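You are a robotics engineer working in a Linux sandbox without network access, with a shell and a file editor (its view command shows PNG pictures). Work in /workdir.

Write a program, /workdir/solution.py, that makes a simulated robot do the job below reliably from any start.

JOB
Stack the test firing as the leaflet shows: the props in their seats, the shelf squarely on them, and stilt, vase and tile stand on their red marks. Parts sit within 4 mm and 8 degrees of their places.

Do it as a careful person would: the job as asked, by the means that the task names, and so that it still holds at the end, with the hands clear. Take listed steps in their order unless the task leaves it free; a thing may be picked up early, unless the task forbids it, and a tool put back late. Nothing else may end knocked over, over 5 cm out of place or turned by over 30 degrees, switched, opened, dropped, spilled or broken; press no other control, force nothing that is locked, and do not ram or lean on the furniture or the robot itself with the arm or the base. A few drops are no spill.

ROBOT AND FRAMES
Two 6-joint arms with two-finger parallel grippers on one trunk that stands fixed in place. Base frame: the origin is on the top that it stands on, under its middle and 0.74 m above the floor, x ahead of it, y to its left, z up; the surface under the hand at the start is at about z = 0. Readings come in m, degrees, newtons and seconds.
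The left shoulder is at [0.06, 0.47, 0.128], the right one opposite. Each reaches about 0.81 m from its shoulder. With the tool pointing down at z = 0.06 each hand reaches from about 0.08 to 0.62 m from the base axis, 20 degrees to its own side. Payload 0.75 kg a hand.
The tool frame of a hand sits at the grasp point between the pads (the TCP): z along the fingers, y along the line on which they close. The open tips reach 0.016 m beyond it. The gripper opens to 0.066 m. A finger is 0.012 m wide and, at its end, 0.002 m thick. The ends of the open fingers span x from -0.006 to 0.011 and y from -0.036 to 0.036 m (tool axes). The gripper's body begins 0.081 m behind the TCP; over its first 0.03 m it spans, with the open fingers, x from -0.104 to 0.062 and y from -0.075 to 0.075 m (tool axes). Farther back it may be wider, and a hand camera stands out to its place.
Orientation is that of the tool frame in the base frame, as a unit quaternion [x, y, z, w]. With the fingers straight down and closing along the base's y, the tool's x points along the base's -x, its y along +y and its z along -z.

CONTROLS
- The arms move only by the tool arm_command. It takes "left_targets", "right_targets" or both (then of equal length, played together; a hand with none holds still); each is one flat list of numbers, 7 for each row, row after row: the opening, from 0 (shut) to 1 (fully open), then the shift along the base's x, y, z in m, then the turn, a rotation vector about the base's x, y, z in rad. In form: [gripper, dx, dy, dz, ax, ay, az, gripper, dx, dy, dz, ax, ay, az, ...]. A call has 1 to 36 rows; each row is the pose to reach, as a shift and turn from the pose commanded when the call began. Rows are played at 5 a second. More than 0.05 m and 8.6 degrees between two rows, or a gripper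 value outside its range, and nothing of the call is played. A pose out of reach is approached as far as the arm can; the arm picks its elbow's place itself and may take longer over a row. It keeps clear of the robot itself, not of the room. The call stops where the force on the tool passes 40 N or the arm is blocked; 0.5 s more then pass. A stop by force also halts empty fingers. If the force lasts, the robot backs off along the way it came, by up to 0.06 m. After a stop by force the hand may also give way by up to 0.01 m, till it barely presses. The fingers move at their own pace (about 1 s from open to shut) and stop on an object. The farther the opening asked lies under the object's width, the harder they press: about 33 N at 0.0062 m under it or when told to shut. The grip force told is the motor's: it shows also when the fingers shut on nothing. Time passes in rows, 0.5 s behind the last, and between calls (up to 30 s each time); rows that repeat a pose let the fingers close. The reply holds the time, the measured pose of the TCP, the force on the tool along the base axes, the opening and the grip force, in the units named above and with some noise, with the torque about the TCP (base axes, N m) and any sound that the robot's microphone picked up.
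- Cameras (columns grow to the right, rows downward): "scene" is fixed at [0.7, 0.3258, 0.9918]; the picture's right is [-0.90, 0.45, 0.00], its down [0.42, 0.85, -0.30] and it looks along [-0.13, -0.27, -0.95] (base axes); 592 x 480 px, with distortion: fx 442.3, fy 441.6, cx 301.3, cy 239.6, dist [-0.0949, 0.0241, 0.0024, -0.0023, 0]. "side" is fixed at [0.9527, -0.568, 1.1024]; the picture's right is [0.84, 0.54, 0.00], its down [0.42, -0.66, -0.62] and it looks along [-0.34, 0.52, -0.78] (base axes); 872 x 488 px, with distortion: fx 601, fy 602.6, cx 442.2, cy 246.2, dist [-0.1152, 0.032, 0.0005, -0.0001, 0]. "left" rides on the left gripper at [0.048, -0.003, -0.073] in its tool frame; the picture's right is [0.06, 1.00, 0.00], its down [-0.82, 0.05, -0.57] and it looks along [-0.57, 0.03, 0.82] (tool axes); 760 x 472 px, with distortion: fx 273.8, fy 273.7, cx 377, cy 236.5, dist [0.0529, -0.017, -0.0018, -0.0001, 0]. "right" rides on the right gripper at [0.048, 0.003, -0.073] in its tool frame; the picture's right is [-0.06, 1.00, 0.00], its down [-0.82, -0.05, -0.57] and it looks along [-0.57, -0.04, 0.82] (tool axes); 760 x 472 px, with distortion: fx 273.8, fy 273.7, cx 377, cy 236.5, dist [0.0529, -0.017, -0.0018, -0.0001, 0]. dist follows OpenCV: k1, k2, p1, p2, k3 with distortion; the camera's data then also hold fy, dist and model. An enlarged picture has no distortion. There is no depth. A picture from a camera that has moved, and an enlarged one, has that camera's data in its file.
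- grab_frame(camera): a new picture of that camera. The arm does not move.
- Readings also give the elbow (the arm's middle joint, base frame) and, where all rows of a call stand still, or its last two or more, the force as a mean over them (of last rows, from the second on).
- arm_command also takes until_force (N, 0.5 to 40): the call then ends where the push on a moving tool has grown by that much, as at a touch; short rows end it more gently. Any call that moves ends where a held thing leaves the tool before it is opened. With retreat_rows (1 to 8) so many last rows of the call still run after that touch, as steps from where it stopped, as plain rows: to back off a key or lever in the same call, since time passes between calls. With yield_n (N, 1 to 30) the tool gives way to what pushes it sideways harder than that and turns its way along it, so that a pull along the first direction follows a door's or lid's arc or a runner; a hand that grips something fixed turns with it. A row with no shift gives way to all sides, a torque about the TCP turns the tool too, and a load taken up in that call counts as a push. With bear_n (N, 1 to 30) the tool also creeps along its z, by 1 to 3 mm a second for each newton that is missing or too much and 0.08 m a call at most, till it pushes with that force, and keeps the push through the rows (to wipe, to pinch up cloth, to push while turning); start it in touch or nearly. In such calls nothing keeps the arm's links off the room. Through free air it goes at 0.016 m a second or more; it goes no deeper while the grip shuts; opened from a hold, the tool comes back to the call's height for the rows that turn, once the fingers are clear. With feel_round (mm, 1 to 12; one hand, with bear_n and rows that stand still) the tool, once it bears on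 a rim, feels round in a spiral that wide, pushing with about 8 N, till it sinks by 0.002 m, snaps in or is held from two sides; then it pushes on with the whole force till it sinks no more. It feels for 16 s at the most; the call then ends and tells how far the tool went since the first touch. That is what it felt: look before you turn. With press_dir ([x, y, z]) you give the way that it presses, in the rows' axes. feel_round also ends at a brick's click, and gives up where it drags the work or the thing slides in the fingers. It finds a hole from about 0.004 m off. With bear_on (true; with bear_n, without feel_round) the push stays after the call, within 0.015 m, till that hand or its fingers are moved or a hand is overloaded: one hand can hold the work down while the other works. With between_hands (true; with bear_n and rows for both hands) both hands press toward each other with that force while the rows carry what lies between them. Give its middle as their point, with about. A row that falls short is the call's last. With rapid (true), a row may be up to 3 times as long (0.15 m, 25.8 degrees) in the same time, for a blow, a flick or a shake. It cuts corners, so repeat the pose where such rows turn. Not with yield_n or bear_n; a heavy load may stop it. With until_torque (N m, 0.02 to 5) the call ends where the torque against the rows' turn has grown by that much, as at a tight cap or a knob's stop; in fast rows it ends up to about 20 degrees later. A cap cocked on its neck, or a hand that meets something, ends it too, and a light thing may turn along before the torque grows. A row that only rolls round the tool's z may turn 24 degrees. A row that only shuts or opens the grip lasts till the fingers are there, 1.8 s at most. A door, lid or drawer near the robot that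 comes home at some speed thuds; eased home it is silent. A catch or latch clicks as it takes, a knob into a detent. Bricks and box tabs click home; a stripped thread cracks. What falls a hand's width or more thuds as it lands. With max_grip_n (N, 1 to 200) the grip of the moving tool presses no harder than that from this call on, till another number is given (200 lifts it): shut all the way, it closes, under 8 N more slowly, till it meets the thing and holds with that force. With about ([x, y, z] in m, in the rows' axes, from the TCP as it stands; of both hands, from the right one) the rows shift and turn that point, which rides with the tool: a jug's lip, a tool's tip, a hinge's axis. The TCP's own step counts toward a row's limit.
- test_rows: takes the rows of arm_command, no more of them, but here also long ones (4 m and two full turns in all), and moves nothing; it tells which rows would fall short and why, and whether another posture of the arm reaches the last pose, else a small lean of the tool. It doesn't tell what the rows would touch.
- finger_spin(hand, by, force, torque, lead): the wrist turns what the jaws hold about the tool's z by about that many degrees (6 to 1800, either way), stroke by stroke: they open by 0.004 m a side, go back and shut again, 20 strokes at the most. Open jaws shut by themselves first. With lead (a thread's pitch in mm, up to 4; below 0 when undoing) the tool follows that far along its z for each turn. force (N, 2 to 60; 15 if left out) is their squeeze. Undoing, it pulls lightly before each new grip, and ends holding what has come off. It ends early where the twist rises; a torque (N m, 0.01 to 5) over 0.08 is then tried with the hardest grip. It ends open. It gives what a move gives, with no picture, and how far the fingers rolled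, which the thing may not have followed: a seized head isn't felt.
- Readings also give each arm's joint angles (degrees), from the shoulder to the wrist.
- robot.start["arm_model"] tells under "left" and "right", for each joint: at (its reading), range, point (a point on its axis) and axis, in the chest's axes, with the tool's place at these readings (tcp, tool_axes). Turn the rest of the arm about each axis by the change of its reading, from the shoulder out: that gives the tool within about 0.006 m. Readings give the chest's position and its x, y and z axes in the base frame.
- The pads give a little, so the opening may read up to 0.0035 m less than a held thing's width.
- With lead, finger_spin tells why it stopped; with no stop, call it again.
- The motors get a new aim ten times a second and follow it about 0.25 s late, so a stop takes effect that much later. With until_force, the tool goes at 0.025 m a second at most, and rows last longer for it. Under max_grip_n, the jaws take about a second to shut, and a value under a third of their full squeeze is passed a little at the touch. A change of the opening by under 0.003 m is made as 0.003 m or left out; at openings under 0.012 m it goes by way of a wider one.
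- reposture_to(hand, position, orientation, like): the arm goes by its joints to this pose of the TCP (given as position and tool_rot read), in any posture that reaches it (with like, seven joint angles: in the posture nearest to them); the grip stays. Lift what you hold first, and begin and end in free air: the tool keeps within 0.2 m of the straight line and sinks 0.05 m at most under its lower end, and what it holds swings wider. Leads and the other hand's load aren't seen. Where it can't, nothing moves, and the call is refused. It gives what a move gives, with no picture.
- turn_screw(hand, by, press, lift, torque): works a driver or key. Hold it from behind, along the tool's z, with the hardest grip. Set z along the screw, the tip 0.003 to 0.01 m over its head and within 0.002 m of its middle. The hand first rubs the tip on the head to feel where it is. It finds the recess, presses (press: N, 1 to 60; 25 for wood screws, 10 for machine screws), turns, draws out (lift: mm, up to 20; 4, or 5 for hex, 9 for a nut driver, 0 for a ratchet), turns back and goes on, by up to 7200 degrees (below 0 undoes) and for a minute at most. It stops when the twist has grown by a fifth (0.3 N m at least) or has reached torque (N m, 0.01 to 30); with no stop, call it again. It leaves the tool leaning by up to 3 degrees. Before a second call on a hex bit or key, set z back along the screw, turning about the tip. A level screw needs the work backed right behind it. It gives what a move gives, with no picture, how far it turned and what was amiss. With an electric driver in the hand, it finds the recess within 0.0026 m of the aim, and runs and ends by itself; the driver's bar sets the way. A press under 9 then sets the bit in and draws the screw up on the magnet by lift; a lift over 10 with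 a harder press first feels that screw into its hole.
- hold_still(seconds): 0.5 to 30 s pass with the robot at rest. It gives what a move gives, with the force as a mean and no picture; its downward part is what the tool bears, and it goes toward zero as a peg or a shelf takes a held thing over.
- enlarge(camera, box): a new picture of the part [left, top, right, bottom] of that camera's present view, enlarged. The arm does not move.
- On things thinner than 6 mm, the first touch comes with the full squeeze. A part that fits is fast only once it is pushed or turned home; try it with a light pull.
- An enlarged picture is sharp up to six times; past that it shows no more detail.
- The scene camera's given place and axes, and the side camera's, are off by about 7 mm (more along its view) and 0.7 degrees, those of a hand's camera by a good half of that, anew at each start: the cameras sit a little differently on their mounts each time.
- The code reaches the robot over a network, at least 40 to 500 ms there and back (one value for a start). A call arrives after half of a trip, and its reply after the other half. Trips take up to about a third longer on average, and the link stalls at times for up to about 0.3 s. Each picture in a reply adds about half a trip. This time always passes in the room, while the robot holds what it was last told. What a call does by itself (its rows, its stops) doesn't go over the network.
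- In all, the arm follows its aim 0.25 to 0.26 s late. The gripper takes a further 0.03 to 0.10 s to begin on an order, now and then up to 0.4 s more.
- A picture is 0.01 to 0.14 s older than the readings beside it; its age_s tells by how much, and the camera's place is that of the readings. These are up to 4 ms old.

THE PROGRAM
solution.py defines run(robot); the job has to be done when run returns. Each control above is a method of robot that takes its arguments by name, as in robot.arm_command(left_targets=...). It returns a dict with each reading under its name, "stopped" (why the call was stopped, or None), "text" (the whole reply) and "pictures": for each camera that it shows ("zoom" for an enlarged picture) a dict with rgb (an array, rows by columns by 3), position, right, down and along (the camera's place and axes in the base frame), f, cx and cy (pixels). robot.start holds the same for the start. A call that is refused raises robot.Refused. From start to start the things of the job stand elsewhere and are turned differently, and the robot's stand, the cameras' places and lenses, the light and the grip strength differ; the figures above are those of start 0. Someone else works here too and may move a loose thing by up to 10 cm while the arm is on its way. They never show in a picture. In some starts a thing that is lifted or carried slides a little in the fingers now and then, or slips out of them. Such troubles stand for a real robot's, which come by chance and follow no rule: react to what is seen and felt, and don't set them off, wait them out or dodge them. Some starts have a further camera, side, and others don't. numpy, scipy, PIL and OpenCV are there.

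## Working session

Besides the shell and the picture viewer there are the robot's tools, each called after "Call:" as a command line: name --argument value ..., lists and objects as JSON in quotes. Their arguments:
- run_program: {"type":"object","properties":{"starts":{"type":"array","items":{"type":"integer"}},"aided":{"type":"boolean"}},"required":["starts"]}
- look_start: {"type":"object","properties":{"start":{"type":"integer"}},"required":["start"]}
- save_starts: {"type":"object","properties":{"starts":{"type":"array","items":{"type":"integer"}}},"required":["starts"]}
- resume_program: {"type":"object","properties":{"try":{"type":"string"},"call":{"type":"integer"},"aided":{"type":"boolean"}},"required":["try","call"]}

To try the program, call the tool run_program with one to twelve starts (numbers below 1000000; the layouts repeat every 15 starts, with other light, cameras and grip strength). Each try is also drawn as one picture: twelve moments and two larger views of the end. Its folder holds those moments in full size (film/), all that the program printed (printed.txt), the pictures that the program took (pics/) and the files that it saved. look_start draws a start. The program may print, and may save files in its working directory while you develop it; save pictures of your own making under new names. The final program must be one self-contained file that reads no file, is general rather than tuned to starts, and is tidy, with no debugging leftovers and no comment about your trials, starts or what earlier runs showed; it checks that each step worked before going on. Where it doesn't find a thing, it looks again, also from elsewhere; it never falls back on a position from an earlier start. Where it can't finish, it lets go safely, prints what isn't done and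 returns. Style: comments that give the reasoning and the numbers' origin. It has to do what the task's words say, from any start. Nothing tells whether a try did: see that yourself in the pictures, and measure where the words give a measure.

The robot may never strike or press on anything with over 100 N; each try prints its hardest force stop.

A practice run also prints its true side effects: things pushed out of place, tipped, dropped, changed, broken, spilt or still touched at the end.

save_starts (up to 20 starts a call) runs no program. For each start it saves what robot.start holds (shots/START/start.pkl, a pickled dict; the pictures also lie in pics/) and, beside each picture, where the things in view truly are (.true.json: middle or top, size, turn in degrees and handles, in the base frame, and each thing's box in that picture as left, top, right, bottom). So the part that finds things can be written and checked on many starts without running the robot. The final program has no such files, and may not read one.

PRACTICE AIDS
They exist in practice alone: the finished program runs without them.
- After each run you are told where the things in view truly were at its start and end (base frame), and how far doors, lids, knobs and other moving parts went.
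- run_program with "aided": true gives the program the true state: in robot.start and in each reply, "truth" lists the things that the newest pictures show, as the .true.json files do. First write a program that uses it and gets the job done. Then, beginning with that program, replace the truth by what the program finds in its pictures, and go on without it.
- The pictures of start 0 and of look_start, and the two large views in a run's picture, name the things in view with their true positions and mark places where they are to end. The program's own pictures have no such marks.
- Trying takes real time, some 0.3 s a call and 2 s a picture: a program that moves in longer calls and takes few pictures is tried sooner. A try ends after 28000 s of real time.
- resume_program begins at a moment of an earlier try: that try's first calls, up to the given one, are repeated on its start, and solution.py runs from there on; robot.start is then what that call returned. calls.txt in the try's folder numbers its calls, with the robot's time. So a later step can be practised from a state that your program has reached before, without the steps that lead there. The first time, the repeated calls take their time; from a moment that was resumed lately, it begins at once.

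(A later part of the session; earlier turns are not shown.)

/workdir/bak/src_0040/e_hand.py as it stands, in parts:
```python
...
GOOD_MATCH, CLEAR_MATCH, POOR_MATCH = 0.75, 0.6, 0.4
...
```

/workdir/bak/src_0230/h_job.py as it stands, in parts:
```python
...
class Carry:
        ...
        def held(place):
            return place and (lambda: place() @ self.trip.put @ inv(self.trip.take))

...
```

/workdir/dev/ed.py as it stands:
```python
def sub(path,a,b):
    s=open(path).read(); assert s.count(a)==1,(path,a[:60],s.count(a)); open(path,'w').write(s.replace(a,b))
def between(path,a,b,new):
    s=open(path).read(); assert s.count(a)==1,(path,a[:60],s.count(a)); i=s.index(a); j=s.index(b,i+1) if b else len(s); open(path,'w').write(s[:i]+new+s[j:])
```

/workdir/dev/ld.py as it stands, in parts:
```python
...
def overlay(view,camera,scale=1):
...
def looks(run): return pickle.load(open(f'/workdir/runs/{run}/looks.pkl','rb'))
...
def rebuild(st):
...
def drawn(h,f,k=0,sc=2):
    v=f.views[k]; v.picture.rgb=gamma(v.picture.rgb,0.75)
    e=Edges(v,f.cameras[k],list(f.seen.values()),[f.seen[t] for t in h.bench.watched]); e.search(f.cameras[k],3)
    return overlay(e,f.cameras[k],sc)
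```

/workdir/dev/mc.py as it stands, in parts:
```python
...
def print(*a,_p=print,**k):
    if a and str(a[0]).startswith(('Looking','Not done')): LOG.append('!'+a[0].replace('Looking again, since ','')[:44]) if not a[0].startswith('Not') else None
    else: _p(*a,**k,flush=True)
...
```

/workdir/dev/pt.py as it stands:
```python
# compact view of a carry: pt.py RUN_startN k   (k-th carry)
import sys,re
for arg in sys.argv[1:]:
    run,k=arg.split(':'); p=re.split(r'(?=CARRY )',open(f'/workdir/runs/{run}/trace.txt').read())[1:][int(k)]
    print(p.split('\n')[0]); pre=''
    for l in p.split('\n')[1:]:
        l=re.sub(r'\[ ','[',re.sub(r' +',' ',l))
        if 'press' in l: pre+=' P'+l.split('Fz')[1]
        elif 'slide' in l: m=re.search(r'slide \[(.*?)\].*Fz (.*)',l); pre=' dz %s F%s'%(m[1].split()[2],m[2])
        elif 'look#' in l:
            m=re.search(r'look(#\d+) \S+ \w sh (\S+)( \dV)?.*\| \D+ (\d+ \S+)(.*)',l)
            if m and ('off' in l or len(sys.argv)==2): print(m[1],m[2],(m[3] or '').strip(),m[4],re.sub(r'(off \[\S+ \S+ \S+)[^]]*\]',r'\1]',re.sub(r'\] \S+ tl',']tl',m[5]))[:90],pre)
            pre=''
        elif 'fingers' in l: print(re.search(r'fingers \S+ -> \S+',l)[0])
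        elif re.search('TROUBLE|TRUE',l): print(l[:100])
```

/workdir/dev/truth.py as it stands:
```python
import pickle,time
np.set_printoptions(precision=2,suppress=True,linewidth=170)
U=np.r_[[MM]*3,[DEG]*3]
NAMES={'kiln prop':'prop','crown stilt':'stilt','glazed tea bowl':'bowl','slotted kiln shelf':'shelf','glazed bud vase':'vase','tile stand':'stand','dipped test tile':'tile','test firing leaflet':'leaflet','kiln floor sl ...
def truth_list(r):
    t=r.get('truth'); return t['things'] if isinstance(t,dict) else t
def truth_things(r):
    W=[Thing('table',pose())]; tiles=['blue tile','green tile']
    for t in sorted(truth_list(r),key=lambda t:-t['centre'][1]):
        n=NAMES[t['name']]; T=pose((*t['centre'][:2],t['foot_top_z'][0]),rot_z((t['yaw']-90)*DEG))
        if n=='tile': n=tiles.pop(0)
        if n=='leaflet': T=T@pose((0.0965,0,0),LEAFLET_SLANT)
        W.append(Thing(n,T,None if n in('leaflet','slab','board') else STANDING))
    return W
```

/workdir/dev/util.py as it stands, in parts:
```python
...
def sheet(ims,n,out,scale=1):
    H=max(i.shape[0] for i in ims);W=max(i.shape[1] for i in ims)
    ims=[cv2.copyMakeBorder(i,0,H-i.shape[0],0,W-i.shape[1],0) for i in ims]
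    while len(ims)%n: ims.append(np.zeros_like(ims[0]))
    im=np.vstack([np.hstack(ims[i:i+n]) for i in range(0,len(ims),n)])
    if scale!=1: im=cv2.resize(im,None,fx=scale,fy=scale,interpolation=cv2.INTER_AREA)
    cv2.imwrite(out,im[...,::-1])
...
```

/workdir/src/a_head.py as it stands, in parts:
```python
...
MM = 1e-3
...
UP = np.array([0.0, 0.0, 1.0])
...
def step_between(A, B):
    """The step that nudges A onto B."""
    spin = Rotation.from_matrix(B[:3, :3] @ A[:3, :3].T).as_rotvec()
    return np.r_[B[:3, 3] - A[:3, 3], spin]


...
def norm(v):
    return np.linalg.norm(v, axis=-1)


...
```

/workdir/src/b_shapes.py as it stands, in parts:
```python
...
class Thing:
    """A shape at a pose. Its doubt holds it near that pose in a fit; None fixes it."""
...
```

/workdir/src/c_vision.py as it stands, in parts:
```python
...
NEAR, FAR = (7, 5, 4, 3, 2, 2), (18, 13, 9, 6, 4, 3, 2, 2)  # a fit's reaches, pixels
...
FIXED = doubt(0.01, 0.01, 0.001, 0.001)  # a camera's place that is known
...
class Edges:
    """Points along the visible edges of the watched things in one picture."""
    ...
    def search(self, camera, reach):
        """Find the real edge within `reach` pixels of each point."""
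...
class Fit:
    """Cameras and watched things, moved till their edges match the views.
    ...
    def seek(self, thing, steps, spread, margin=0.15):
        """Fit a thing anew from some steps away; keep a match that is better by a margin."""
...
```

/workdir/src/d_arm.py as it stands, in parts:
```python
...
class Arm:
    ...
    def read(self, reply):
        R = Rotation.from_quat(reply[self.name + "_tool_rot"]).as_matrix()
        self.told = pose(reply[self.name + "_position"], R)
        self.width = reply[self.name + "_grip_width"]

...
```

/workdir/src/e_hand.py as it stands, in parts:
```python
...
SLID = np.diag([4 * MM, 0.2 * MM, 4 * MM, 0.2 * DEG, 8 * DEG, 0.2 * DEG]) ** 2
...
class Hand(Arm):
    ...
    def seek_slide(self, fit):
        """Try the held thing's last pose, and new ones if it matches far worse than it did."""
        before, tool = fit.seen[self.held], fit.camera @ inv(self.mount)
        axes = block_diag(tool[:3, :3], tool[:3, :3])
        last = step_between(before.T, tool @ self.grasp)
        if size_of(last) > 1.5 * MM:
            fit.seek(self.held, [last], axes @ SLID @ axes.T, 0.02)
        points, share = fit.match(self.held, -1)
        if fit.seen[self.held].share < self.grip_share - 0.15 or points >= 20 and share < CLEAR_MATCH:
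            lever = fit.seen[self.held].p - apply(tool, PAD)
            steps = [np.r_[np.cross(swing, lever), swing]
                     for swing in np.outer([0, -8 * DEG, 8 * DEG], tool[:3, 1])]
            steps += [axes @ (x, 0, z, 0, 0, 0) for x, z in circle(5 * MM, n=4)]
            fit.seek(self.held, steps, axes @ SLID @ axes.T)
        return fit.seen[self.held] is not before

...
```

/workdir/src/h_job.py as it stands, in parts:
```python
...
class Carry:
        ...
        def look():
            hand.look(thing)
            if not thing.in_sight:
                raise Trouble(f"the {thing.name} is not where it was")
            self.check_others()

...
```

```bash
cd /workdir; cat src/c_vision.py; cat dev/ld.py
```

```text
# ---------------------------------------------------------------------------
# Seeing: the shapes' edges are drawn into a picture, the real edges are sought
# beside them, and camera and things are moved till the two agree.
# ---------------------------------------------------------------------------
# Brightness, red against green and yellow against blue. The two hues count
# double, since shade changes them less than it changes brightness.
OPPONENT = np.array([[0.33, 0.34, 0.33], [1.2, -1.2, 0], [0.6, 0.6, -1.2]], np.float32)
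PAINT_HUES = np.array(list(PAINTS.values())) @ OPPONENT.T
WIDEST_SHIFT = 48
NEAR, FAR = (7, 5, 4, 3, 2, 2), (18, 13, 9, 6, 4, 3, 2, 2)  # a fit's reaches, pixels
# Shares of edge points that found their edge. A thing in plain view has 0.8 or more.
SURE_MATCH, GOOD_MATCH, FAIR_MATCH, CLEAR_MATCH, POOR_MATCH = 0.8, 0.75, 0.68, 0.6, 0.5
FIXED = doubt(0.01, 0.01, 0.001, 0.001)  # a camera's place that is known


class Picture:
    """A picture with its lens. Camera axes: x right, y down, z along."""

    def __init__(self, data):
        self.rgb = data["rgb"]
        self.size = np.array(self.rgb.shape[1::-1])
        self.f = np.array([data["f"], data.get("fy", data["f"])])
        self.centre = np.array([data["cx"], data["cy"]])
        self.dist = np.array(data.get("dist", np.zeros(5)), float)
        axes = np.c_[data["right"], data["down"], data["along"]]
        self.told = pose(data["position"], Rotation.from_matrix(axes).as_matrix())
        self.hues = cv2.GaussianBlur(self.rgb.astype(np.float32) @ OPPONENT.T, (0, 0), 0.7)
        self._slopes = {}

    def pixels(self, points):
        depth = np.maximum(points[..., 2], 1e-4)
        x, y = points[..., 0] / depth, points[..., 1] / depth
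        k1, k2, p1, p2, _ = self.dist
        r2 = np.minimum(x * x + y * y, 3.0)  # the lens model ends at the corners
        gain = 1 + k1 * r2 + k2 * r2 * r2
        bent = np.stack([x * gain + 2 * p1 * x * y + p2 * (r2 + 2 * x * x),
                         y * gain + p1 * (r2 + 2 * y * y) + 2 * p2 * x * y], -1)
        return bent * self.f + self.centre

    def rays(self, pixels):
        rays = np.c_[(pixels - self.centre) / self.f, np.ones(len(pixels))]
        for _ in range(6):
            rays[:, :2] += (pixels - self.pixels(rays)) / self.f
        return rays

    def holds(self, pixels, margin=0):
        return ((pixels >= margin) & (pixels <= self.size - 1 - margin)).all(-1)

    def slopes(self, shrink):
        """The hues' slopes across and down a shrunk copy, with a border all round."""
        if shrink not in self._slopes:
            small = cv2.GaussianBlur(self.hues, (0, 0), 0.7 * shrink)[::shrink, ::shrink]
            slopes = np.dstack([cv2.Sobel(small, -1, 1, 0), cv2.Sobel(small, -1, 0, 1)]) / 8
            slopes /= norm(slopes)[..., None] + 6  # so that no one strong edge decides
            self._slopes[shrink] = np.pad(slopes, [(WIDEST_SHIFT,) * 2] * 2 + [(0, 0)])
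        return self._slopes[shrink]


# A picture, the pose expected of its camera, that pose's covariance, and balls
# (x, y, z, radius) round the robot, which may hide things.
View = collections.namedtuple("View", "picture camera cov balls", defaults=[np.zeros((0, 4))])


def cast(things, camera, rays):
    """Depth, thing and paint that each ray meets first; -1 stands for the room."""
    depth = np.full(len(rays), np.inf)
    owner, paint = np.full(len(rays), -1), np.full(len(rays), -1)
    units = rays / norm(rays)[:, None]
    for k, thing in enumerate(things):
        shape, T = thing.shape, inv(camera) @ thing.T
        near = np.flatnonzero(norm(np.cross(units, apply(T, shape.middle))) < shape.radius)
        if not len(near):
            continue
        corners = apply(T, shape.points)[shape.faces]
        front = np.flatnonzero(np.linalg.det(corners) < -1e-13)
        if not len(front):
            continue
        # A ray meets a triangle where it is a positive mix of the corners.
        unmix = np.linalg.inv(corners[front]).transpose(2, 1, 0).astype(np.float32)
        mix = rays[near].astype(np.float32) @ unmix
        with np.errstate(divide="ignore"):
            reach = np.where(mix.min(0) >= 0, 1 / mix.sum(0), np.inf)
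        face = (reach - shape.lifts[front].astype(np.float32)).argmin(1)
        reach = reach[np.arange(len(near)), face]
        wins = reach < depth[near]
        depth[near[wins]], owner[near[wins]] = reach[wins], k
        paint[near[wins]] = shape.paints[front[face[wins]]]
    return depth, owner, paint


class Edges:
    """Points along the visible edges of the watched things in one picture."""

    def __init__(self, view, camera, things, watched, spacing=5.0):
        self.picture, self.things = view.picture, things
        rows = [self._sample(things.index(thing), camera, spacing) for thing in watched]
        self.owner, self.local, self.along, self.is_mark = map(np.concatenate, zip(*rows))
        points, pixels, normals = self.place(camera)
        aside = [self.picture.rays(pixels + side * normals) for side in (-2, 2)]
        found = cast(things, camera, np.vstack([points / points[:, 2:], *aside]))
        depth, owner, paint = (a.reshape(3, -1) for a in found)
        hidden = depth[0] < points[:, 2] - 3 * MM
        # Next to a finger, a thing lies in too deep a shade to be seen.
        covered = (depth < points[:, 2] - 6 * MM) | (paint == PAINT_NAMES.index("black"))
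        hidden |= (covered & (owner != self.owner)).any(0)
        balls, units = apply(inv(camera), view.balls[:, :3]), points / norm(points)[:, None]
        hidden |= (norm(np.cross(units[:, None], balls)) < view.balls[:, 3]).any(1)
        before = np.where(self.is_mark, PAINT_NAMES.index("red"), paint[1])
        self.change = PAINT_HUES[paint[2]] - PAINT_HUES[before]
        # Against the room, or between like colours, either side may be the brighter.
        self.unsure = (paint[1:] < 0).any(0) | (norm(self.change) < 45)
        keep = ~hidden & (norm(self.change) > 15)
        for name in ("owner", "local", "along", "is_mark", "change", "unsure"):
            setattr(self, name, getattr(self, name)[keep])

    def _sample(self, k, camera, spacing):
        shape, T = self.things[k].shape, inv(camera) @ self.things[k].T
        front = ((inv(T)[:3, 3] - shape.points[shape.faces[:, 0]]) * shape.normals).sum(1) > 0
        a, b = shape.sides.T
        shows = (front[a] != front[b]) | (
            front[a] & ((a == b) | (shape.paints[a] != shape.paints[b])))
        lines = np.r_[shape.points[shape.edges[shows]], shape.marks]
        # Short pieces keep the spacing even along lines that run toward the lens.
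        count = np.ceil(norm(lines[:, 1] - lines[:, 0]) / (4 * MM) + 1e-6).astype(int)
        line = np.repeat(np.arange(len(lines)), count)
        nth = np.arange(len(line)) - np.repeat(np.cumsum(count) - count, count)
        piece = (lines[line, 1] - lines[line, 0]) / count[line, None]
        start = lines[line, 0] + piece * nth[:, None]
        ends = apply(T, np.stack([start, start + piece], 1))
        pixels = self.picture.pixels(ends)
        seen = (ends[..., 2] > 0.02).all(1) & self.picture.holds(pixels, 6).any(1)
        run = np.r_[0, np.cumsum(norm(pixels[:, 1] - pixels[:, 0]) * seen)]
        stops = np.arange(spacing / 2, run[-1], spacing)
        i = np.searchsorted(run, stops, "right") - 1
        local = start[i] + piece[i] * ((stops - run[i]) / (run[i + 1] - run[i]))[:, None]
        inside = self.picture.holds(self.picture.pixels(apply(T, local)), 6)
        i, local = i[inside], local[inside]
        return np.full(len(i), k), local, piece[i] / norm(piece[i])[:, None], line[i] >= shows.sum()

    def place(self, camera):
        """The points in the camera's axes, their pixels and the edges' normals."""
        T = (inv(camera) @ np.array([thing.T for thing in self.things]))[self.owner]
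        points = np.einsum("nij,nj->ni", T[:, :3, :3], self.local) + T[:, :3, 3]
        ahead = points + np.einsum("nij,nj->ni", T[:, :3, :3], self.along) * 1e-4
        pixels = self.picture.pixels(points)
        tangents = self.picture.pixels(ahead) - pixels
        tangents /= norm(tangents)[:, None] + 1e-12
        return points, pixels, tangents[:, ::-1] * (1, -1)

    def search(self, camera, reach):
        """Find the real edge within `reach` pixels of each point."""
        points, pixels, normals = self.place(camera)
        if not len(points):
            self.found, self.weight = pixels, np.zeros(0)
            return
        offsets = np.arange(-reach - 0.5, reach + 0.6, 0.5)
        tangents = normals[:, ::-1] * (-1, 1)

        def slope(offset):
            line = pixels[:, None] + offset[..., None] * normals[:, None]
            total = 0
            for sign, t in itertools.product((-1, 1), (-1.5, 0, 1.5)):
                at = line + 0.75 * sign * normals[:, None] + t * tangents[:, None]
                total = total + sign * cv2.remap(self.picture.hues, at.astype(np.float32), None,
                                                 cv2.INTER_LINEAR, borderMode=cv2.BORDER_REPLICATE)
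            return total / 4.5

        # A red line is two opposite edges, one line's width apart.
        half = np.maximum(0.4 * MARK_WIDTH * self.picture.f[0] / points[:, 2], 1.0) * self.is_mark
        step = slope(offsets + half[:, None])
        if self.is_mark.any():
            step[self.is_mark] = (step - slope(offsets - half[:, None]))[self.is_mark] / 2
        size = norm(step) + 1e-6
        agree = (step * self.change[:, None]).sum(2) / size / norm(self.change)[:, None]
        score = size * np.clip(1.5 * agree, 0.8 * self.unsure[:, None], 1)
        left, mid, right = score[:, :-2], score[:, 1:-1], score[:, 2:]
        peaks = np.where((mid > left) & (mid >= right), mid, 0)
        best = (np.sqrt(peaks) * np.exp(-0.5 * (offsets[1:-1] / reach) ** 2)).argmax(1)
        left, mid, right, peak = (a[np.arange(len(best)), best] for a in (left, mid, right, peaks))
        fine = np.clip(0.5 * (right - left) / np.maximum(2 * mid - left - right, 1e-6), -1, 1)
        self.found = pixels + (offsets[1:-1][best] + 0.5 * fine)[:, None] * normals
        # Grain gives slopes of about 2 a pixel, a clear edge 10 or more.
        self.weight = np.clip((peak - 2.5) / 7.5, 0, 1)

    def misses(self, camera):
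        _, pixels, normals = self.place(camera)
        return ((self.found - pixels) * normals).sum(1)

    def best_shifts(self, camera, reach, shrink, count=1):
        """(score, shift in pixels) where all points together best lie on edges."""
        _, pixels, normals = self.place(camera)
        use = ~self.is_mark & self.picture.holds(pixels, shrink)
        if use.sum() < 8:
            return []
        unit = self.change / norm(self.change)[:, None]
        expected = (normals[:, :, None] * unit[:, None]).reshape(-1, 6).astype(np.float32)
        slopes, r = self.picture.slopes(shrink), min(int(reach / shrink), WIDEST_SHIFT)
        at = np.rint(pixels[use] / shrink).astype(int) + WIDEST_SHIFT
        score = sum(slopes[v - r:v + r + 1, u - r:u + r + 1] @ e
                    for e, (u, v) in zip(expected[use], at)) / use.sum()
        v, u = np.nonzero(score >= cv2.dilate(score, np.ones((5, 5))))
        return [(score[v[k], u[k]], np.array([u[k] - r, v[k] - r]) * float(shrink))
                for k in np.argsort(-score[v, u])[:count]]


class Fit:
    """Cameras and watched things, moved till their edges match the views.

    The things themselves stay as they are: `seen` has a copy of each at its new
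    pose. Things that ride go with the first camera. `first` holds steps to set out
    with, for the cameras and then the things. Standing things stay put till the
    reach is down to `loose_within`, since they might settle on a neighbour's edge.
    """

    def __init__(self, views, things, watched, reaches, first=(), loose_within=np.inf):
        self.views, self.cameras = views, [view.camera for view in views]
        self.seen = {thing: thing.moved_to(thing.T) for thing in things}
        twins, watched = list(self.seen.values()), [self.seen[thing] for thing in watched]
        free = [twin for twin in watched if twin.doubt is not None]
        # A round thing shows no turn about its axis, so it keeps the one it has.
        stiffness = block_diag(*(np.linalg.inv(view.cov) for view in views), *(
            np.linalg.inv(twin.doubt) + (0 if twin.shape.period else 1e9) * np.outer(axis, axis)
            for twin in free for axis in [np.r_[0, 0, 0, twin.T[:3, 2]]]))
        firm = np.diag(np.repeat([0] * len(views) + [1e14 * (not twin.rides) for twin in free], 6))
        moved = np.zeros(len(stiffness))
        moved[:len(first)] = first
        self._move(moved, free)
        for n, reach in enumerate(reaches):
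            if n % 2 == 0:
                self.edges = [Edges(*pair, twins, watched) for pair in zip(views, self.cameras)]
            for edges, camera in zip(self.edges, self.cameras):
                edges.search(camera, reach)
            for _ in range(3):
                rows = [self._slopes(k, twins, free) for k in range(len(views))]
                J, miss, weight = map(np.concatenate, zip(*rows))
                # Far misses are other edges. Neighbouring points err together, so
                # each counts as 1.5 pixels of noise.
                weight = weight / (1 + (miss / (0.35 * reach)) ** 2) ** 2 / 1.5 ** 2
                H = stiffness + firm * (reach > loose_within) + J.T @ (J * weight[:, None])
                step = np.linalg.solve(H, J.T @ (miss * weight) - stiffness @ moved)
                moved += step
                self._move(step, free)
        self.camera_cov = np.linalg.inv(H)[:6, :6]
        self.good = [(np.abs(edges.misses(camera)) < 1.3) & (edges.weight > 0.1)
                     for edges, camera in zip(self.edges, self.cameras)]
        self.share = self.good[0].sum() / max(len(self.good[0]), 1)
        for thing, twin in self.seen.items():
            twin.points, twin.share = self.match(thing)

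    @property
    def camera(self):
        return self.cameras[0]

    def match(self, thing, view=0):
        """A thing's edge points in a view, and the share of them that found an edge."""
        good = self.good[view][self.edges[view].owner == list(self.seen).index(thing)]
        return len(good), good.sum() / max(len(good), 1)

    def seek(self, thing, steps, spread, margin=0.15):
        """Fit a thing anew from some steps away; keep a match that is better by a margin."""
        twin = self.seen[thing]
        others = [other for other in self.seen.values() if other is not twin]
        views = [view._replace(camera=camera, cov=FIXED)
                 for view, camera in zip(self.views, self.cameras)]

        def fitted(step, doubt, reaches):
            guess = Thing(thing.name, twin.T, doubt, thing.shape)
            fit = Fit(views, others + [guess], [guess], reaches, np.r_[[0] * 6 * len(views), step])
            good = np.concatenate(fit.good)
            return good.sum() / (len(good) + 10), fit.seen[guess]

        options = [(fitted([], None, NEAR[-1:])[0] + margin, twin)]
        options += [fitted(step, spread, FAR) for step in steps]
        self.seen[thing] = max(options, key=lambda option: option[0])[1]

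    def _move(self, step, free):
        steps, before = step.reshape(-1, 6), self.camera
        self.cameras = [nudged(*pair) for pair in zip(self.cameras, steps)]
        for twin, part in zip(free, steps[len(self.cameras):]):
            twin.T = nudged(twin.T, part)
        for twin in self.seen.values():
            if twin.rides:
                twin.T = self.camera @ inv(before) @ twin.T

    def _slopes(self, view, twins, free):
        """How a view's misses change with the steps; the misses; and their weights."""
        edges, camera = self.edges[view], self.cameras[view]
        points, pixels, normals = edges.place(camera)
        pull = np.c_[normals, -(normals * points[:, :2]).sum(1) / points[:, 2]]
        pull = (pull * edges.picture.f[0] / points[:, 2:]) @ camera[:3, :3].T
        world = apply(camera, points)

        def about(T, part):
            return np.c_[pull, np.cross(world - T[:3, 3], pull)] * part[:, None]

        rides = np.array([float(twin.rides) for twin in twins])[edges.owner]
        columns = [about(T, rides * (k == 0) - (k == view)) for k, T in enumerate(self.cameras)]
        columns += [about(twin.T, edges.owner == twins.index(twin)) for twin in free]
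        return np.hstack(columns), ((edges.found - pixels) * normals).sum(1), edges.weight


def tint(rgb):
    """Red and blue against green, as logarithms: shade leaves these much as they are."""
    logs = np.log(np.asarray(rgb, float) + 10)
    return logs[..., ::2] - logs[..., 1:2]


def has_its_colour(view, things, thing):
    """Whether a thing shows the tints of its paints, given the cast of the whole picture.

    Tints were measured to vary by up to 0.1 for pale paints and 0.26 for strong ones.
    """
    picture, things = view.picture, things + [thing]
    corners = picture.pixels(apply(inv(view.camera) @ thing.T, thing.shape.points))
    grid = np.array(list(itertools.product(np.arange(0.025, 1, 0.05), repeat=2)))
    pixels = np.r_[corners.min(0) + grid * np.ptp(corners, axis=0), grid * picture.size]
    pixels = np.rint(pixels[picture.holds(pixels)]).astype(int)
    _, owner, paint = cast(things, view.camera, picture.rays(pixels))
    paints = np.array(list(PAINTS.values()))[paint]
    errors = tint(picture.rgb[pixels[:, 1], pixels[:, 0]]) - tint(paints)
    allowed = 0.2 + 0.25 * norm(tint(paints) - tint(PAINTS["slab"]))
    lit = (owner >= 0) & (paints.max(1) > 100)
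    own, rest = lit & (owner == len(things) - 1), lit & (owner < len(things) - 1)
    if not (own.any() and rest.any()):
        return False
    return np.mean((norm(errors - np.median(errors[rest], 0)) < allowed)[own]) > 0.5


def swung(picture, camera, shift):
    """The camera, turned so that what it sees moves by so many pixels."""
    return camera @ pose(R=turn([shift[1] / picture.f[1], -shift[0] / picture.f[0], 0]))


def slid(picture, camera, thing, shift):
    """The thing's pose, moved level so that it shows so many pixels aside."""
    pixel = picture.pixels(apply(inv(camera), thing.middle)) + shift
    ray = camera[:3, :3] @ picture.rays(pixel[None])[0]
    way = camera[:3, 3] - thing.middle
    return shifted(thing.T, way - ray * way[2] / ray[2])


import sys,pickle,time,json,glob,os
sys.path.insert(0,'/workdir/dev')
from util import *
for f in sorted(glob.glob('/workdir/src/*.py')): exec(compile(open(f).read(),f,'exec'))
np.set_printoptions(precision=2,suppress=True,linewidth=170)
U=np.r_[[MM]*3,[DEG]*3]
def true_world(dy=0):
    P=[('table',(.455,.09,0)),('board',(.455,.09,0)),('slab',(.435,.09,.012)),('shelf',(.4,.325,.042)),('prop',(.54,-.205,.012)),('prop',(.528,-.143,.012)),('prop',(.54,-.081,.012)),('stilt',(.54,.25,.012)),('bowl',(.54,.345,.012)),('vase',(.385,-.2,.012)),('stand',(.457,-.11,.012)),('blue tile',(.37,-.06,.017)),('green tile',(.37,-.12,.017))]
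    return [Thing(n,pose(np.add(p,(0,dy,0))) if n!='table' else pose()) for n,p in P]
def overlay(view,camera,scale=1):
    im=cv2.resize(view.picture.rgb,None,fx=scale,fy=scale,interpolation=cv2.INTER_CUBIC)
    _,px,n=view.place(camera); m=view.misses(camera) if hasattr(view,'found') else np.zeros(len(px))
    w=getattr(view,'weight',np.ones(len(px)))
    for p,mm,ww,nn in zip(px,m,w,n):
        c=(0,255,0) if abs(mm)<1.3 and ww>0.1 else ((255,0,0) if ww>0.1 else (0,120,255))
        q=((p+0.5)*scale-0.5)
        cv2.circle(im,tuple((q*16).astype(int)),14,c,-1,cv2.LINE_AA,4)
    return im
def tool_of(r,h): return pose(r[h+'_position'],Rotation.from_quat(r[h+'_tool_rot']).as_matrix())
def log(run): return {e['name']:e for e in pickle.load(open(f'/workdir/runs/{run}/log.pkl','rb'))}
exec(open('/workdir/dev/truth.py').read())
_start=pickle.load(open('/workdir/shots/3/start.pkl','rb'))
def looks(run): return pickle.load(open(f'/workdir/runs/{run}/looks.pkl','rb'))
def dec(p): return {**p,'rgb':cv2.imdecode(p['rgb'],1)[...,::-1].copy()}
def pic_of(st): return dec(st['pic'])
def rebuild(st):
    class R:
        start=_start
        def grab_frame(camera): return {'pictures':{camera:pic_of(st)}}
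        def enlarge(camera,box): return {'pictures':{'zoom':dec(st['above'])}}
    b=Bench(R); b.things=[Thing(n,T.copy(),d if d is None or d.ndim==2 else np.diag(d**2),None,r) for n,T,d,r in st['things']]; b.camera=st.get('scam'); b.whole=Picture(_start['pictures']['scene'])
    h=Hand(R,st['hand'],b); h.error,h.error_cov,h.told,h.width,h.mount,h.grasp=st['error'].copy(),st['cov'].copy(),h.forward(st['q']),st['width'],st['mount'],st['grasp']
    h.gripped=st.get('gripped',h.grasp); h.grip_share=st.get('gs',0.85)
    h.held=next((t for t in b.things if t.rides),None)
    return h
def replay(st,**k):
    h=rebuild(st); k.setdefault('from_above',st.get('above') is not None)
    return h,h.look(None if st.get('sought') is None else h.bench.things[st['sought']],**k)
def drawn(h,f,k=0,sc=2):
    v=f.views[k]; v.picture.rgb=gamma(v.picture.rgb,0.75)
    e=Edges(v,f.cameras[k],list(f.seen.values()),[f.seen[t] for t in h.bench.watched]); e.search(f.cameras[k],3)
    return overlay(e,f.cameras[k],sc)
```

```bash
cd /workdir; grep -h " DG " runs/03[3-7]_*/trace.txt | python3 -c "
import sys,re,numpy as np
for l in sys.stdin:
    m=re.search(r'DG \[(.*?)\]',l); v=np.array(m.group(1).split(),float)
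    if np.linalg.norm(v[:3])>3.5 or np.linalg.norm(v[3:])>5: print(re.sub(r'corr \[.*?\] cpu \S+','',l.strip())[:200])
" | head -30; cat dev/t42.py dev/t43.py
```

```text
look#66 t509 l sh 0.90 2V 392 0.98  | shelf 382 0.85 e [-0.5  0.7 -0.1] 0.0 tl 0 off [-1.5 -0.4 13.9 -0.   0.3  0. ] DG [-1.1  0.   5.8 -0.2  0.1 -0.2]
look#161 t1342 l sh 0.92 2V 415 0.80  | shelf 302 0.93 e [0.8 1.9 0.4] -0.4 tl 5 off [ 1.6  0.5  8.4 -4.7  2.5  0.5] DG [ 0.2 -0.4 -0.6  4.2  2.9 -1.2]
look#97 t759 r sh 0.73 2V 27 0.96  | green tile 43 0.72 e [-0.1 -0.2  4.7] 0.4 tl 1 off [0.3 0.7 4.6 0.3 0.2 0.1] B e [-0.6 -0.7  0.1] 0.3 tl 0 DG [-4.5 -0.2  0.  -0.  -0.3 -0.1]
look#98 t770 r sh 0.85 2V 28 0.86  | green tile 41 0.90 e [-0.1 -0.8  0.6] 0.5 tl 1 off [-0.5  0.5  0.5  1.  -0.2  0. ] B e [-0.6 -0.8  0.1] 0.5 tl 0 DG [ 4.   0.2  1.3 -0.1 -0.2 -0.2]
look#62 t957 r sh 0.91 2V 26 0.92  | prop 83 0.80 e [ 0.1 -0.7  0.4] 0.0 tl 1 off [ 0.9 -0.8 11.5  0.2 -0.6  0.1] DG [ 0.4 -0.3 12.2  0.4  0.3  0. ]
look#49 t507 r sh 0.84 1V  | prop 105 0.80 e [ 0.1 -0.  -0.5] 0.0 tl 3 off [-0.4 -0.6  0.7 -4.7  4.5 -0.1] DG [ 3.1 -0.2 -1.9 -0.2  7.2  0.1]
look#70 t539 r sh 0.93 2V 76 0.88  | prop 72 0.79 e [-0.6 -0.3 -0.1] -0.0 tl 5 off [-4.1  2.5 21.2  1.7  4.5 -0. ] DG [-3.9 -0.4 -2.8  0.3 -4.5  0.2]
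exec(open('/workdir/dev/ld.py').read())
run,k=sys.argv[1].split(':'); L=looks(run); st=L[int(k)]
h=rebuild(st); before=h.tool
tool,places,axes=h.true_frames(h.q); camera=tool@h.mount
J=np.c_[np.cross(axes,camera[:3,3]-places),axes].T; J=np.c_[J,J,np.eye(6,3)]
print('sd',np.sqrt(np.diag(J@h.error_cov@J.T))/U)
f=h.look(None if st['sought'] is None else h.bench.things[st['sought']])
print(f.share,step_between(before,h.tool)/U)
h0=rebuild(st); v=View(Picture(pic_of(st)),camera,FIXED); v.picture.rgb=gamma(v.picture.rgb,0.75)
e=Edges(v,camera,h0.bench.things+h0.fingers(tool),h0.bench.watched); e.search(camera,3)
sheet([overlay(e,camera,1),drawn(h,f,0,1)],1,'/workdir/v/a.png')
exec(open('/workdir/dev/ld.py').read()); ims=[]
for a in sys.argv[1:]:
    run,k=a.split(':'); st=looks(run)[int(k)]
    h=rebuild(st); before=h.tool
    f=h.look(None if st['sought'] is None else h.bench.things[st['sought']])
    print(f.share,step_between(before,h.tool)/U); ims.append(drawn(h,f,0,1))
sheet(ims,2,'/workdir/v/a.png')
```

```bash
cd /workdir; export OMP_NUM_THREADS=1; cat > dev/t50.py <<'E'
exec(open('/workdir/dev/ld.py').read()); ims=[]
for a in sys.argv[1:]:
    run,k=a.split(':'); st=looks(run)[int(k)]
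    h=rebuild(st); g=h.grasp; t0=time.process_time()
    f=h.look(None if st['sought'] is None else h.bench.things[st['sought']],from_above=st.get('above') is not None)
    print(a,round(f.share,2),len(f.views),h.held and (h.held.points,round(h.held.share,2),step_between(g,h.grasp)/U,step_between(h.gripped,h.grasp)/U),'cpu %.1f'%(time.process_time()-t0))
    ims.append(drawn(h,f,0,2)[150:800,400:1150])
sheet(ims,2,'/workdir/v/a.png')
E
python3 dev/t50.py 037_start40:34 037_start40:35
```

```text
037_start40:34 0.85 1 None cpu 0.7
037_start40:35 0.81 1 (104, np.float64(0.46), array([ 6.12,  0.12,  5.56, -0.13,  5.63,  0.06]), array([ 6.12,  0.12,  5.56, -0.13,  5.63,  0.06])) cpu 1.5
```

View /workdir/v/a.png

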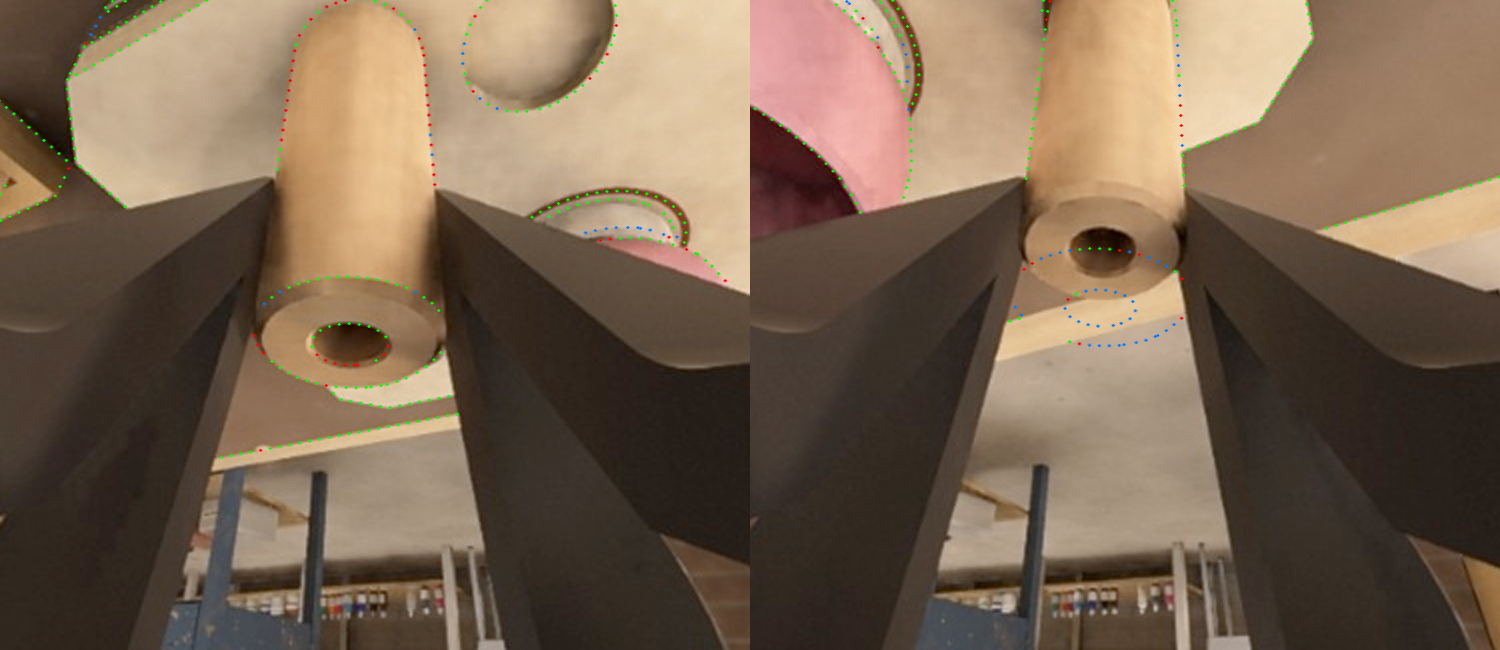

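```bash
cd /workdir; export OMP_NUM_THREADS=1; python3 - <<'E'
import sys; sys.path.insert(0,'dev')
from ed import *
sub('src/e_hand.py','''        if fit.seen[self.held].share < self.grip_share - 0.15 or points >= 20 and share < CLEAR_MATCH:
''','''        if (fit.seen[self.held].share < max(self.grip_share - 0.15, CLEAR_MATCH)
                or points >= 20 and share < CLEAR_MATCH):
''')
sub('src/e_hand.py','''            fit.seek(self.held, steps, axes @ SLID @ axes.T)
        return''','''            # Its weight may draw it down till the pads are at its very top.
            steps += [np.r_[-drop * MM * UP, 0, 0, 0] for drop in (8, 12, 16, 20)]
            fit.seek(self.held, steps, axes @ SLID @ axes.T)
        return''')
E
python3 dev/t50.py 037_start40:35 037_start40:36 037_start40:37 037_start40:40; python3 dev/pt.py 037_start51:4 | cut -c1-190 | head -70
```

```text
037_start40:35 0.83 1 (99, np.float64(0.52), array([ 5.85,  0.18,  7.83, -0.19,  3.71,  0.07]), array([ 5.85,  0.18,  7.83, -0.19,  3.71,  0.07])) cpu 2.4
037_start40:36 0.91 1 (110, np.float64(0.75), array([ 9.52, -0.31, 13.95,  0.12,  5.18, -0.06]), array([ 9.52, -0.31, 13.95,  0.12,  5.18, -0.06])) cpu 2.4
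037_start40:37 0.88 1 (112, np.float64(0.6), array([11.24, -0.02, 12.35, -0.02,  6.34, -0.01]), array([11.24, -0.02, 12.35, -0.02,  6.34, -0.01])) cpu 2.5
037_start40:40 0.88 1 (109, np.float64(0.76), array([ 9.88, -0.25, 13.84,  0.09,  5.64, -0.04]), array([ 9.88, -0.25, 13.84,  0.09,  5.64, -0.04])) cpu 2.7
CARRY prop right cost 0.4 tilt -30 w 25 call 169 t 329
fingers 43 -> 43.1
#39 0.98  76 0.95  e [-0.2 -0.1 -0.1]tl 0  
#40 0.97  68 1.00  e [-0.5 -0.2 -0.1]tl 0   dz -16.8 F1.5
fingers 0 -> 23.6
#41 0.95  61 0.89  e [-1. -0.8 -0.1]tl 1   dz -12. F2.5
#42 0.97 1V 61 0.95  e [0.9 -1.2 -0.2]tl 2 off [3.2 -2. 23.8]   dz 22. F-3.8
#43 0.98 2V 61 0.97  e [0.5 -1. -0.5]tl 2 off [3.7 -1.7 3.5]   dz -26.2 F7.4
#44 0.97 1V 61 0.95  e [0.4 -0.9 0.9]tl 1 off [-0.5 0. 10.9]   dz -7.3 F2.2
#45 0.97 2V 62 0.95  e [1.3 0.5 -1.1]tl 2 off [2.5 2.6 2.9]   dz -13.4 F8.4 P 9.8 P 11.2
#46 0.96 2V 62 0.94  e [1.1 0.4 -1.1]tl 3 off [1.2 0.5 14.9]   dz -2.8 F2.1
#47 0.98 2V 62 0.98  e [1.3 0.4 -1.5]tl 3 off [1.5 1.8 2.5]   dz -17.3 F8.4 P 10.9 P 10.0
#48 0.96 2V 62 0.94  e [1.3 0.4 -0.6]tl 3 off [0.3 1.5 14.4]   dz -4.9 F2.2
#49 0.95 2V 62 0.94  e [1.8 -0.1 -1. ]tl 3 off [0.8 -0.1 15.]   dz -8.9 F2.1
#50 0.95 2V 62 0.98  e [1.4 -0.3 -1.5]tl 3 off [0.8 1.1 2.5]   dz -17.4 F6.7 P 7.3 P 8.1
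#51 0.96 1V 63 1.00  e [1.5 0. -0.2]tl 4 off [0.7 0.2 12.8]   dz -8.1 F2.1
#52 0.95 2V 63 0.98  e [1.3 0.5 -1.6]tl 3 off [0.7 1.9 2.4]   dz -15.3 F7.0 P 8.9 P 8.8
#53 0.94 2V 62 0.98  e [1.6 -0.3 -1.1]tl 4 off [3.8 -2. 2.9]   dz -22.2 F5.7
#54 0.95 1V 63 1.00  e [1.1 0.5 -1. ]tl 5 off [-1. -0.7 8.]   dz -8.5 F1.5
#55 0.95 2V 62 1.00  e [2. 0.7 -1.2]tl 4 off [-0.7 -1.9 2.8]   dz -10.6 F1.2 P 3.8 P 4.1
#56 0.98 1V 63 0.98  e [1.6 0.7 -0.6]tl 4 off [-0.4 -0.3 10.4]   dz -7.9 F1.0
#57 0.95 2V 63 1.00  e [1.8 0.2 -1.5]tl 3 off [0.2 -0.4 2.5]   dz -12.9 F2.2 P 4.4 P 4.9
#58 0.97 1V 63 1.00  e [1.8 0.1 -0.5]tl 4 off [-0.2 0.2 12.5]   dz -9.4 F2.5
#59 0.94 2V 63 0.97  e [1.9 0.3 -1.6]tl 3 off [1.4 0.8 2.4]   dz -15. F5.7 P 7.2 P 9.3
#60 0.95 1V 63 0.98  e [1. 0.1 -1.2]tl 5 off [0. -1. 10.8]   dz -9.5 F1.3
#61 0.93 2V 63 0.95  e [1.4 0.4 -1.7]tl 3 off [1.8 1.9 2.3]   dz -13.3 F4.1 P 8.8 P 9.9
#62 0.92 2V 63 0.83  e [1.3 -0.1 -1. ]tl 4 off [5.7 -1.7 3.]   dz -21.6 F6.8
#63 0.94 1V 63 0.94  e [2.1 0.6 -0.9]tl 5 off [0.2 -1.5 11.1]   dz -5.8 F1.8
#64 0.92 1V 63 0.97  e [1.7 0. -1.1]tl 5 off [-0.3 1. 8.9]   dz -10.9 F1.7
#65 0.93 1V 63 0.97  e [1.2 0.7 -1.1]tl 3 off [-1.3 -1.8 2.9]   dz -11.4 F2.6 P 2.4 P 4.3
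#66 0.95 1V 63 0.97  e [2. 0.2 -1. ]tl 5 off [-0. 0.1 11.]   dz -7. F2.7
#67 0.92 2V 63 0.94  e [2. -0. -1.6]tl 4 off [1.3 -0.4 2.4]   dz -13.5 F1.9 P 3.3 P 3.7
#68 0.92 1V 63 0.97  e [1.6 -0.1 -0.6]tl 5 off [0.5 -1.2 8.4]   dz -6.8 F-0.2
#69 0.94 1V 63 0.95  e [1.2 0.2 -1.3]tl 4 off [-1.3 -1.5 2.8]   dz -11. F1.5 P 1.8 P 2.6
TROUBLE the prop does not go to its place
#70 0.93 2V 72 0.79  e [-0.6 -0.3 -0.1]tl 5 off [-4.1 2.5 21.2] DG [-3.9 -0.4 -2.8 0.3 -4.5 0.2]   dz 22. F-4.1
#71 0.96 2V 72 0.92  e [-0.4 -0.9 0.1]tl 0 off [1.7 1.1 9.2]   dz -14.7 F2.7
#72 0.96 2V 72 0.93  e [-0.9 -0.2 -0.3]tl 0 off [0.2 -0.5 5.9]   dz -7.6 F1.4
#73 0.96 2V 72 0.93  e [-0.1 -0.3 -0.4]tl 0 off [-1.1 -0.4 -0.2]   dz -8.3 F4.9
fingers 43 -> 42.5
#74 0.95  81 0.98  e [-0.7 -0.2 -0.4]tl 0   dz 28.6 F-1.8
```

```bash
cd /workdir; export OMP_NUM_THREADS=1; cat > dev/t51.py <<'E'
exec(open('/workdir/dev/ld.py').read()); ims=[]
run,k=sys.argv[1].split(':'); st=looks(run)[int(k)]
h=rebuild(st)
_seek=Fit.seek
def seek(self,thing,steps,spread,margin=0.15):
    twin=self.seen[thing]; others=[o for o in self.seen.values() if o is not twin]
    views=[v._replace(camera=c,cov=FIXED) for v,c in zip(self.views,self.cameras)]
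    print('seek',len(views),twin.points,twin.share)
    for s in steps:
        g=Thing(thing.name,twin.T,spread,thing.shape); f=Fit(views,others+[g],[g],FAR,np.r_[[0]*6*len(views),s])
        print(np.array(s)/U,'->',step_between(twin.T,f.seen[g].T)/U,f.seen[g].points,round(f.seen[g].share,2))
        if len(views)==1 and s[2]<-0.011:
            v=views[0]; e=Edges(v,v.camera,list(f.seen.values()),[f.seen[g]]); e.search(v.camera,3); ims.append(overlay(e,v.camera,3)[0:800,900:1400])
    _seek(self,thing,steps,spread,margin)
Fit.seek=seek
f=h.look(None,from_above=False)
sheet(ims,3,'/workdir/v/a.png')
E
python3 dev/t51.py 037_start40:35
```

```text
seek 1 104 0.2692307692307692
[0. 0. 0. 0. 0. 0.] -> [-5.58  3.29 -2.4   5.52  9.44  0.08] 105 0.38
[ 5.25 -3.08 -0.01 -4.05 -6.9  -0.01] -> [ 0.35 -0.21 -4.82 -0.38 -0.64 -0.02] 101 0.25
[-5.25  3.08  0.01  4.05  6.9   0.01] -> [-5.67  3.35 -2.    5.35  9.19  0.02] 105 0.38
[-4.06  2.38 -1.68  0.    0.    0.  ] -> [ -3.5    2.08 -10.04   2.64   4.51   0.01] 100 0.43
[ 1.45 -0.84 -4.71  0.    0.    0.  ] -> [-3.39  2.03 -7.22  2.84  4.84 -0.  ] 103 0.45
[ 4.06 -2.38  1.68  0.    0.    0.  ] -> [-1.75  1.06 -0.23  2.42  4.15  0.01] 105 0.28
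[-1.45  0.84  4.71  0.    0.    0.  ] -> [-4.69  2.8  -1.95  4.79  8.23  0.03] 103 0.35
[-0. -0. -8.  0.  0.  0.] -> [-2.5   1.53 -9.23  1.84  3.14  0.01] 99 0.53
[ -0.  -0. -12.   0.   0.   0.] -> [ -2.26   1.35 -14.3    1.52   2.58   0.02] 94 0.45
[ -0.  -0. -16.   0.   0.   0.] -> [ -2.24   1.34 -14.3    1.51   2.57   0.02] 94 0.47
[ -0.  -0. -20.   0.   0.   0.] -> [ -2.26   1.36 -14.22   1.49   2.54   0.02] 94 0.47
```

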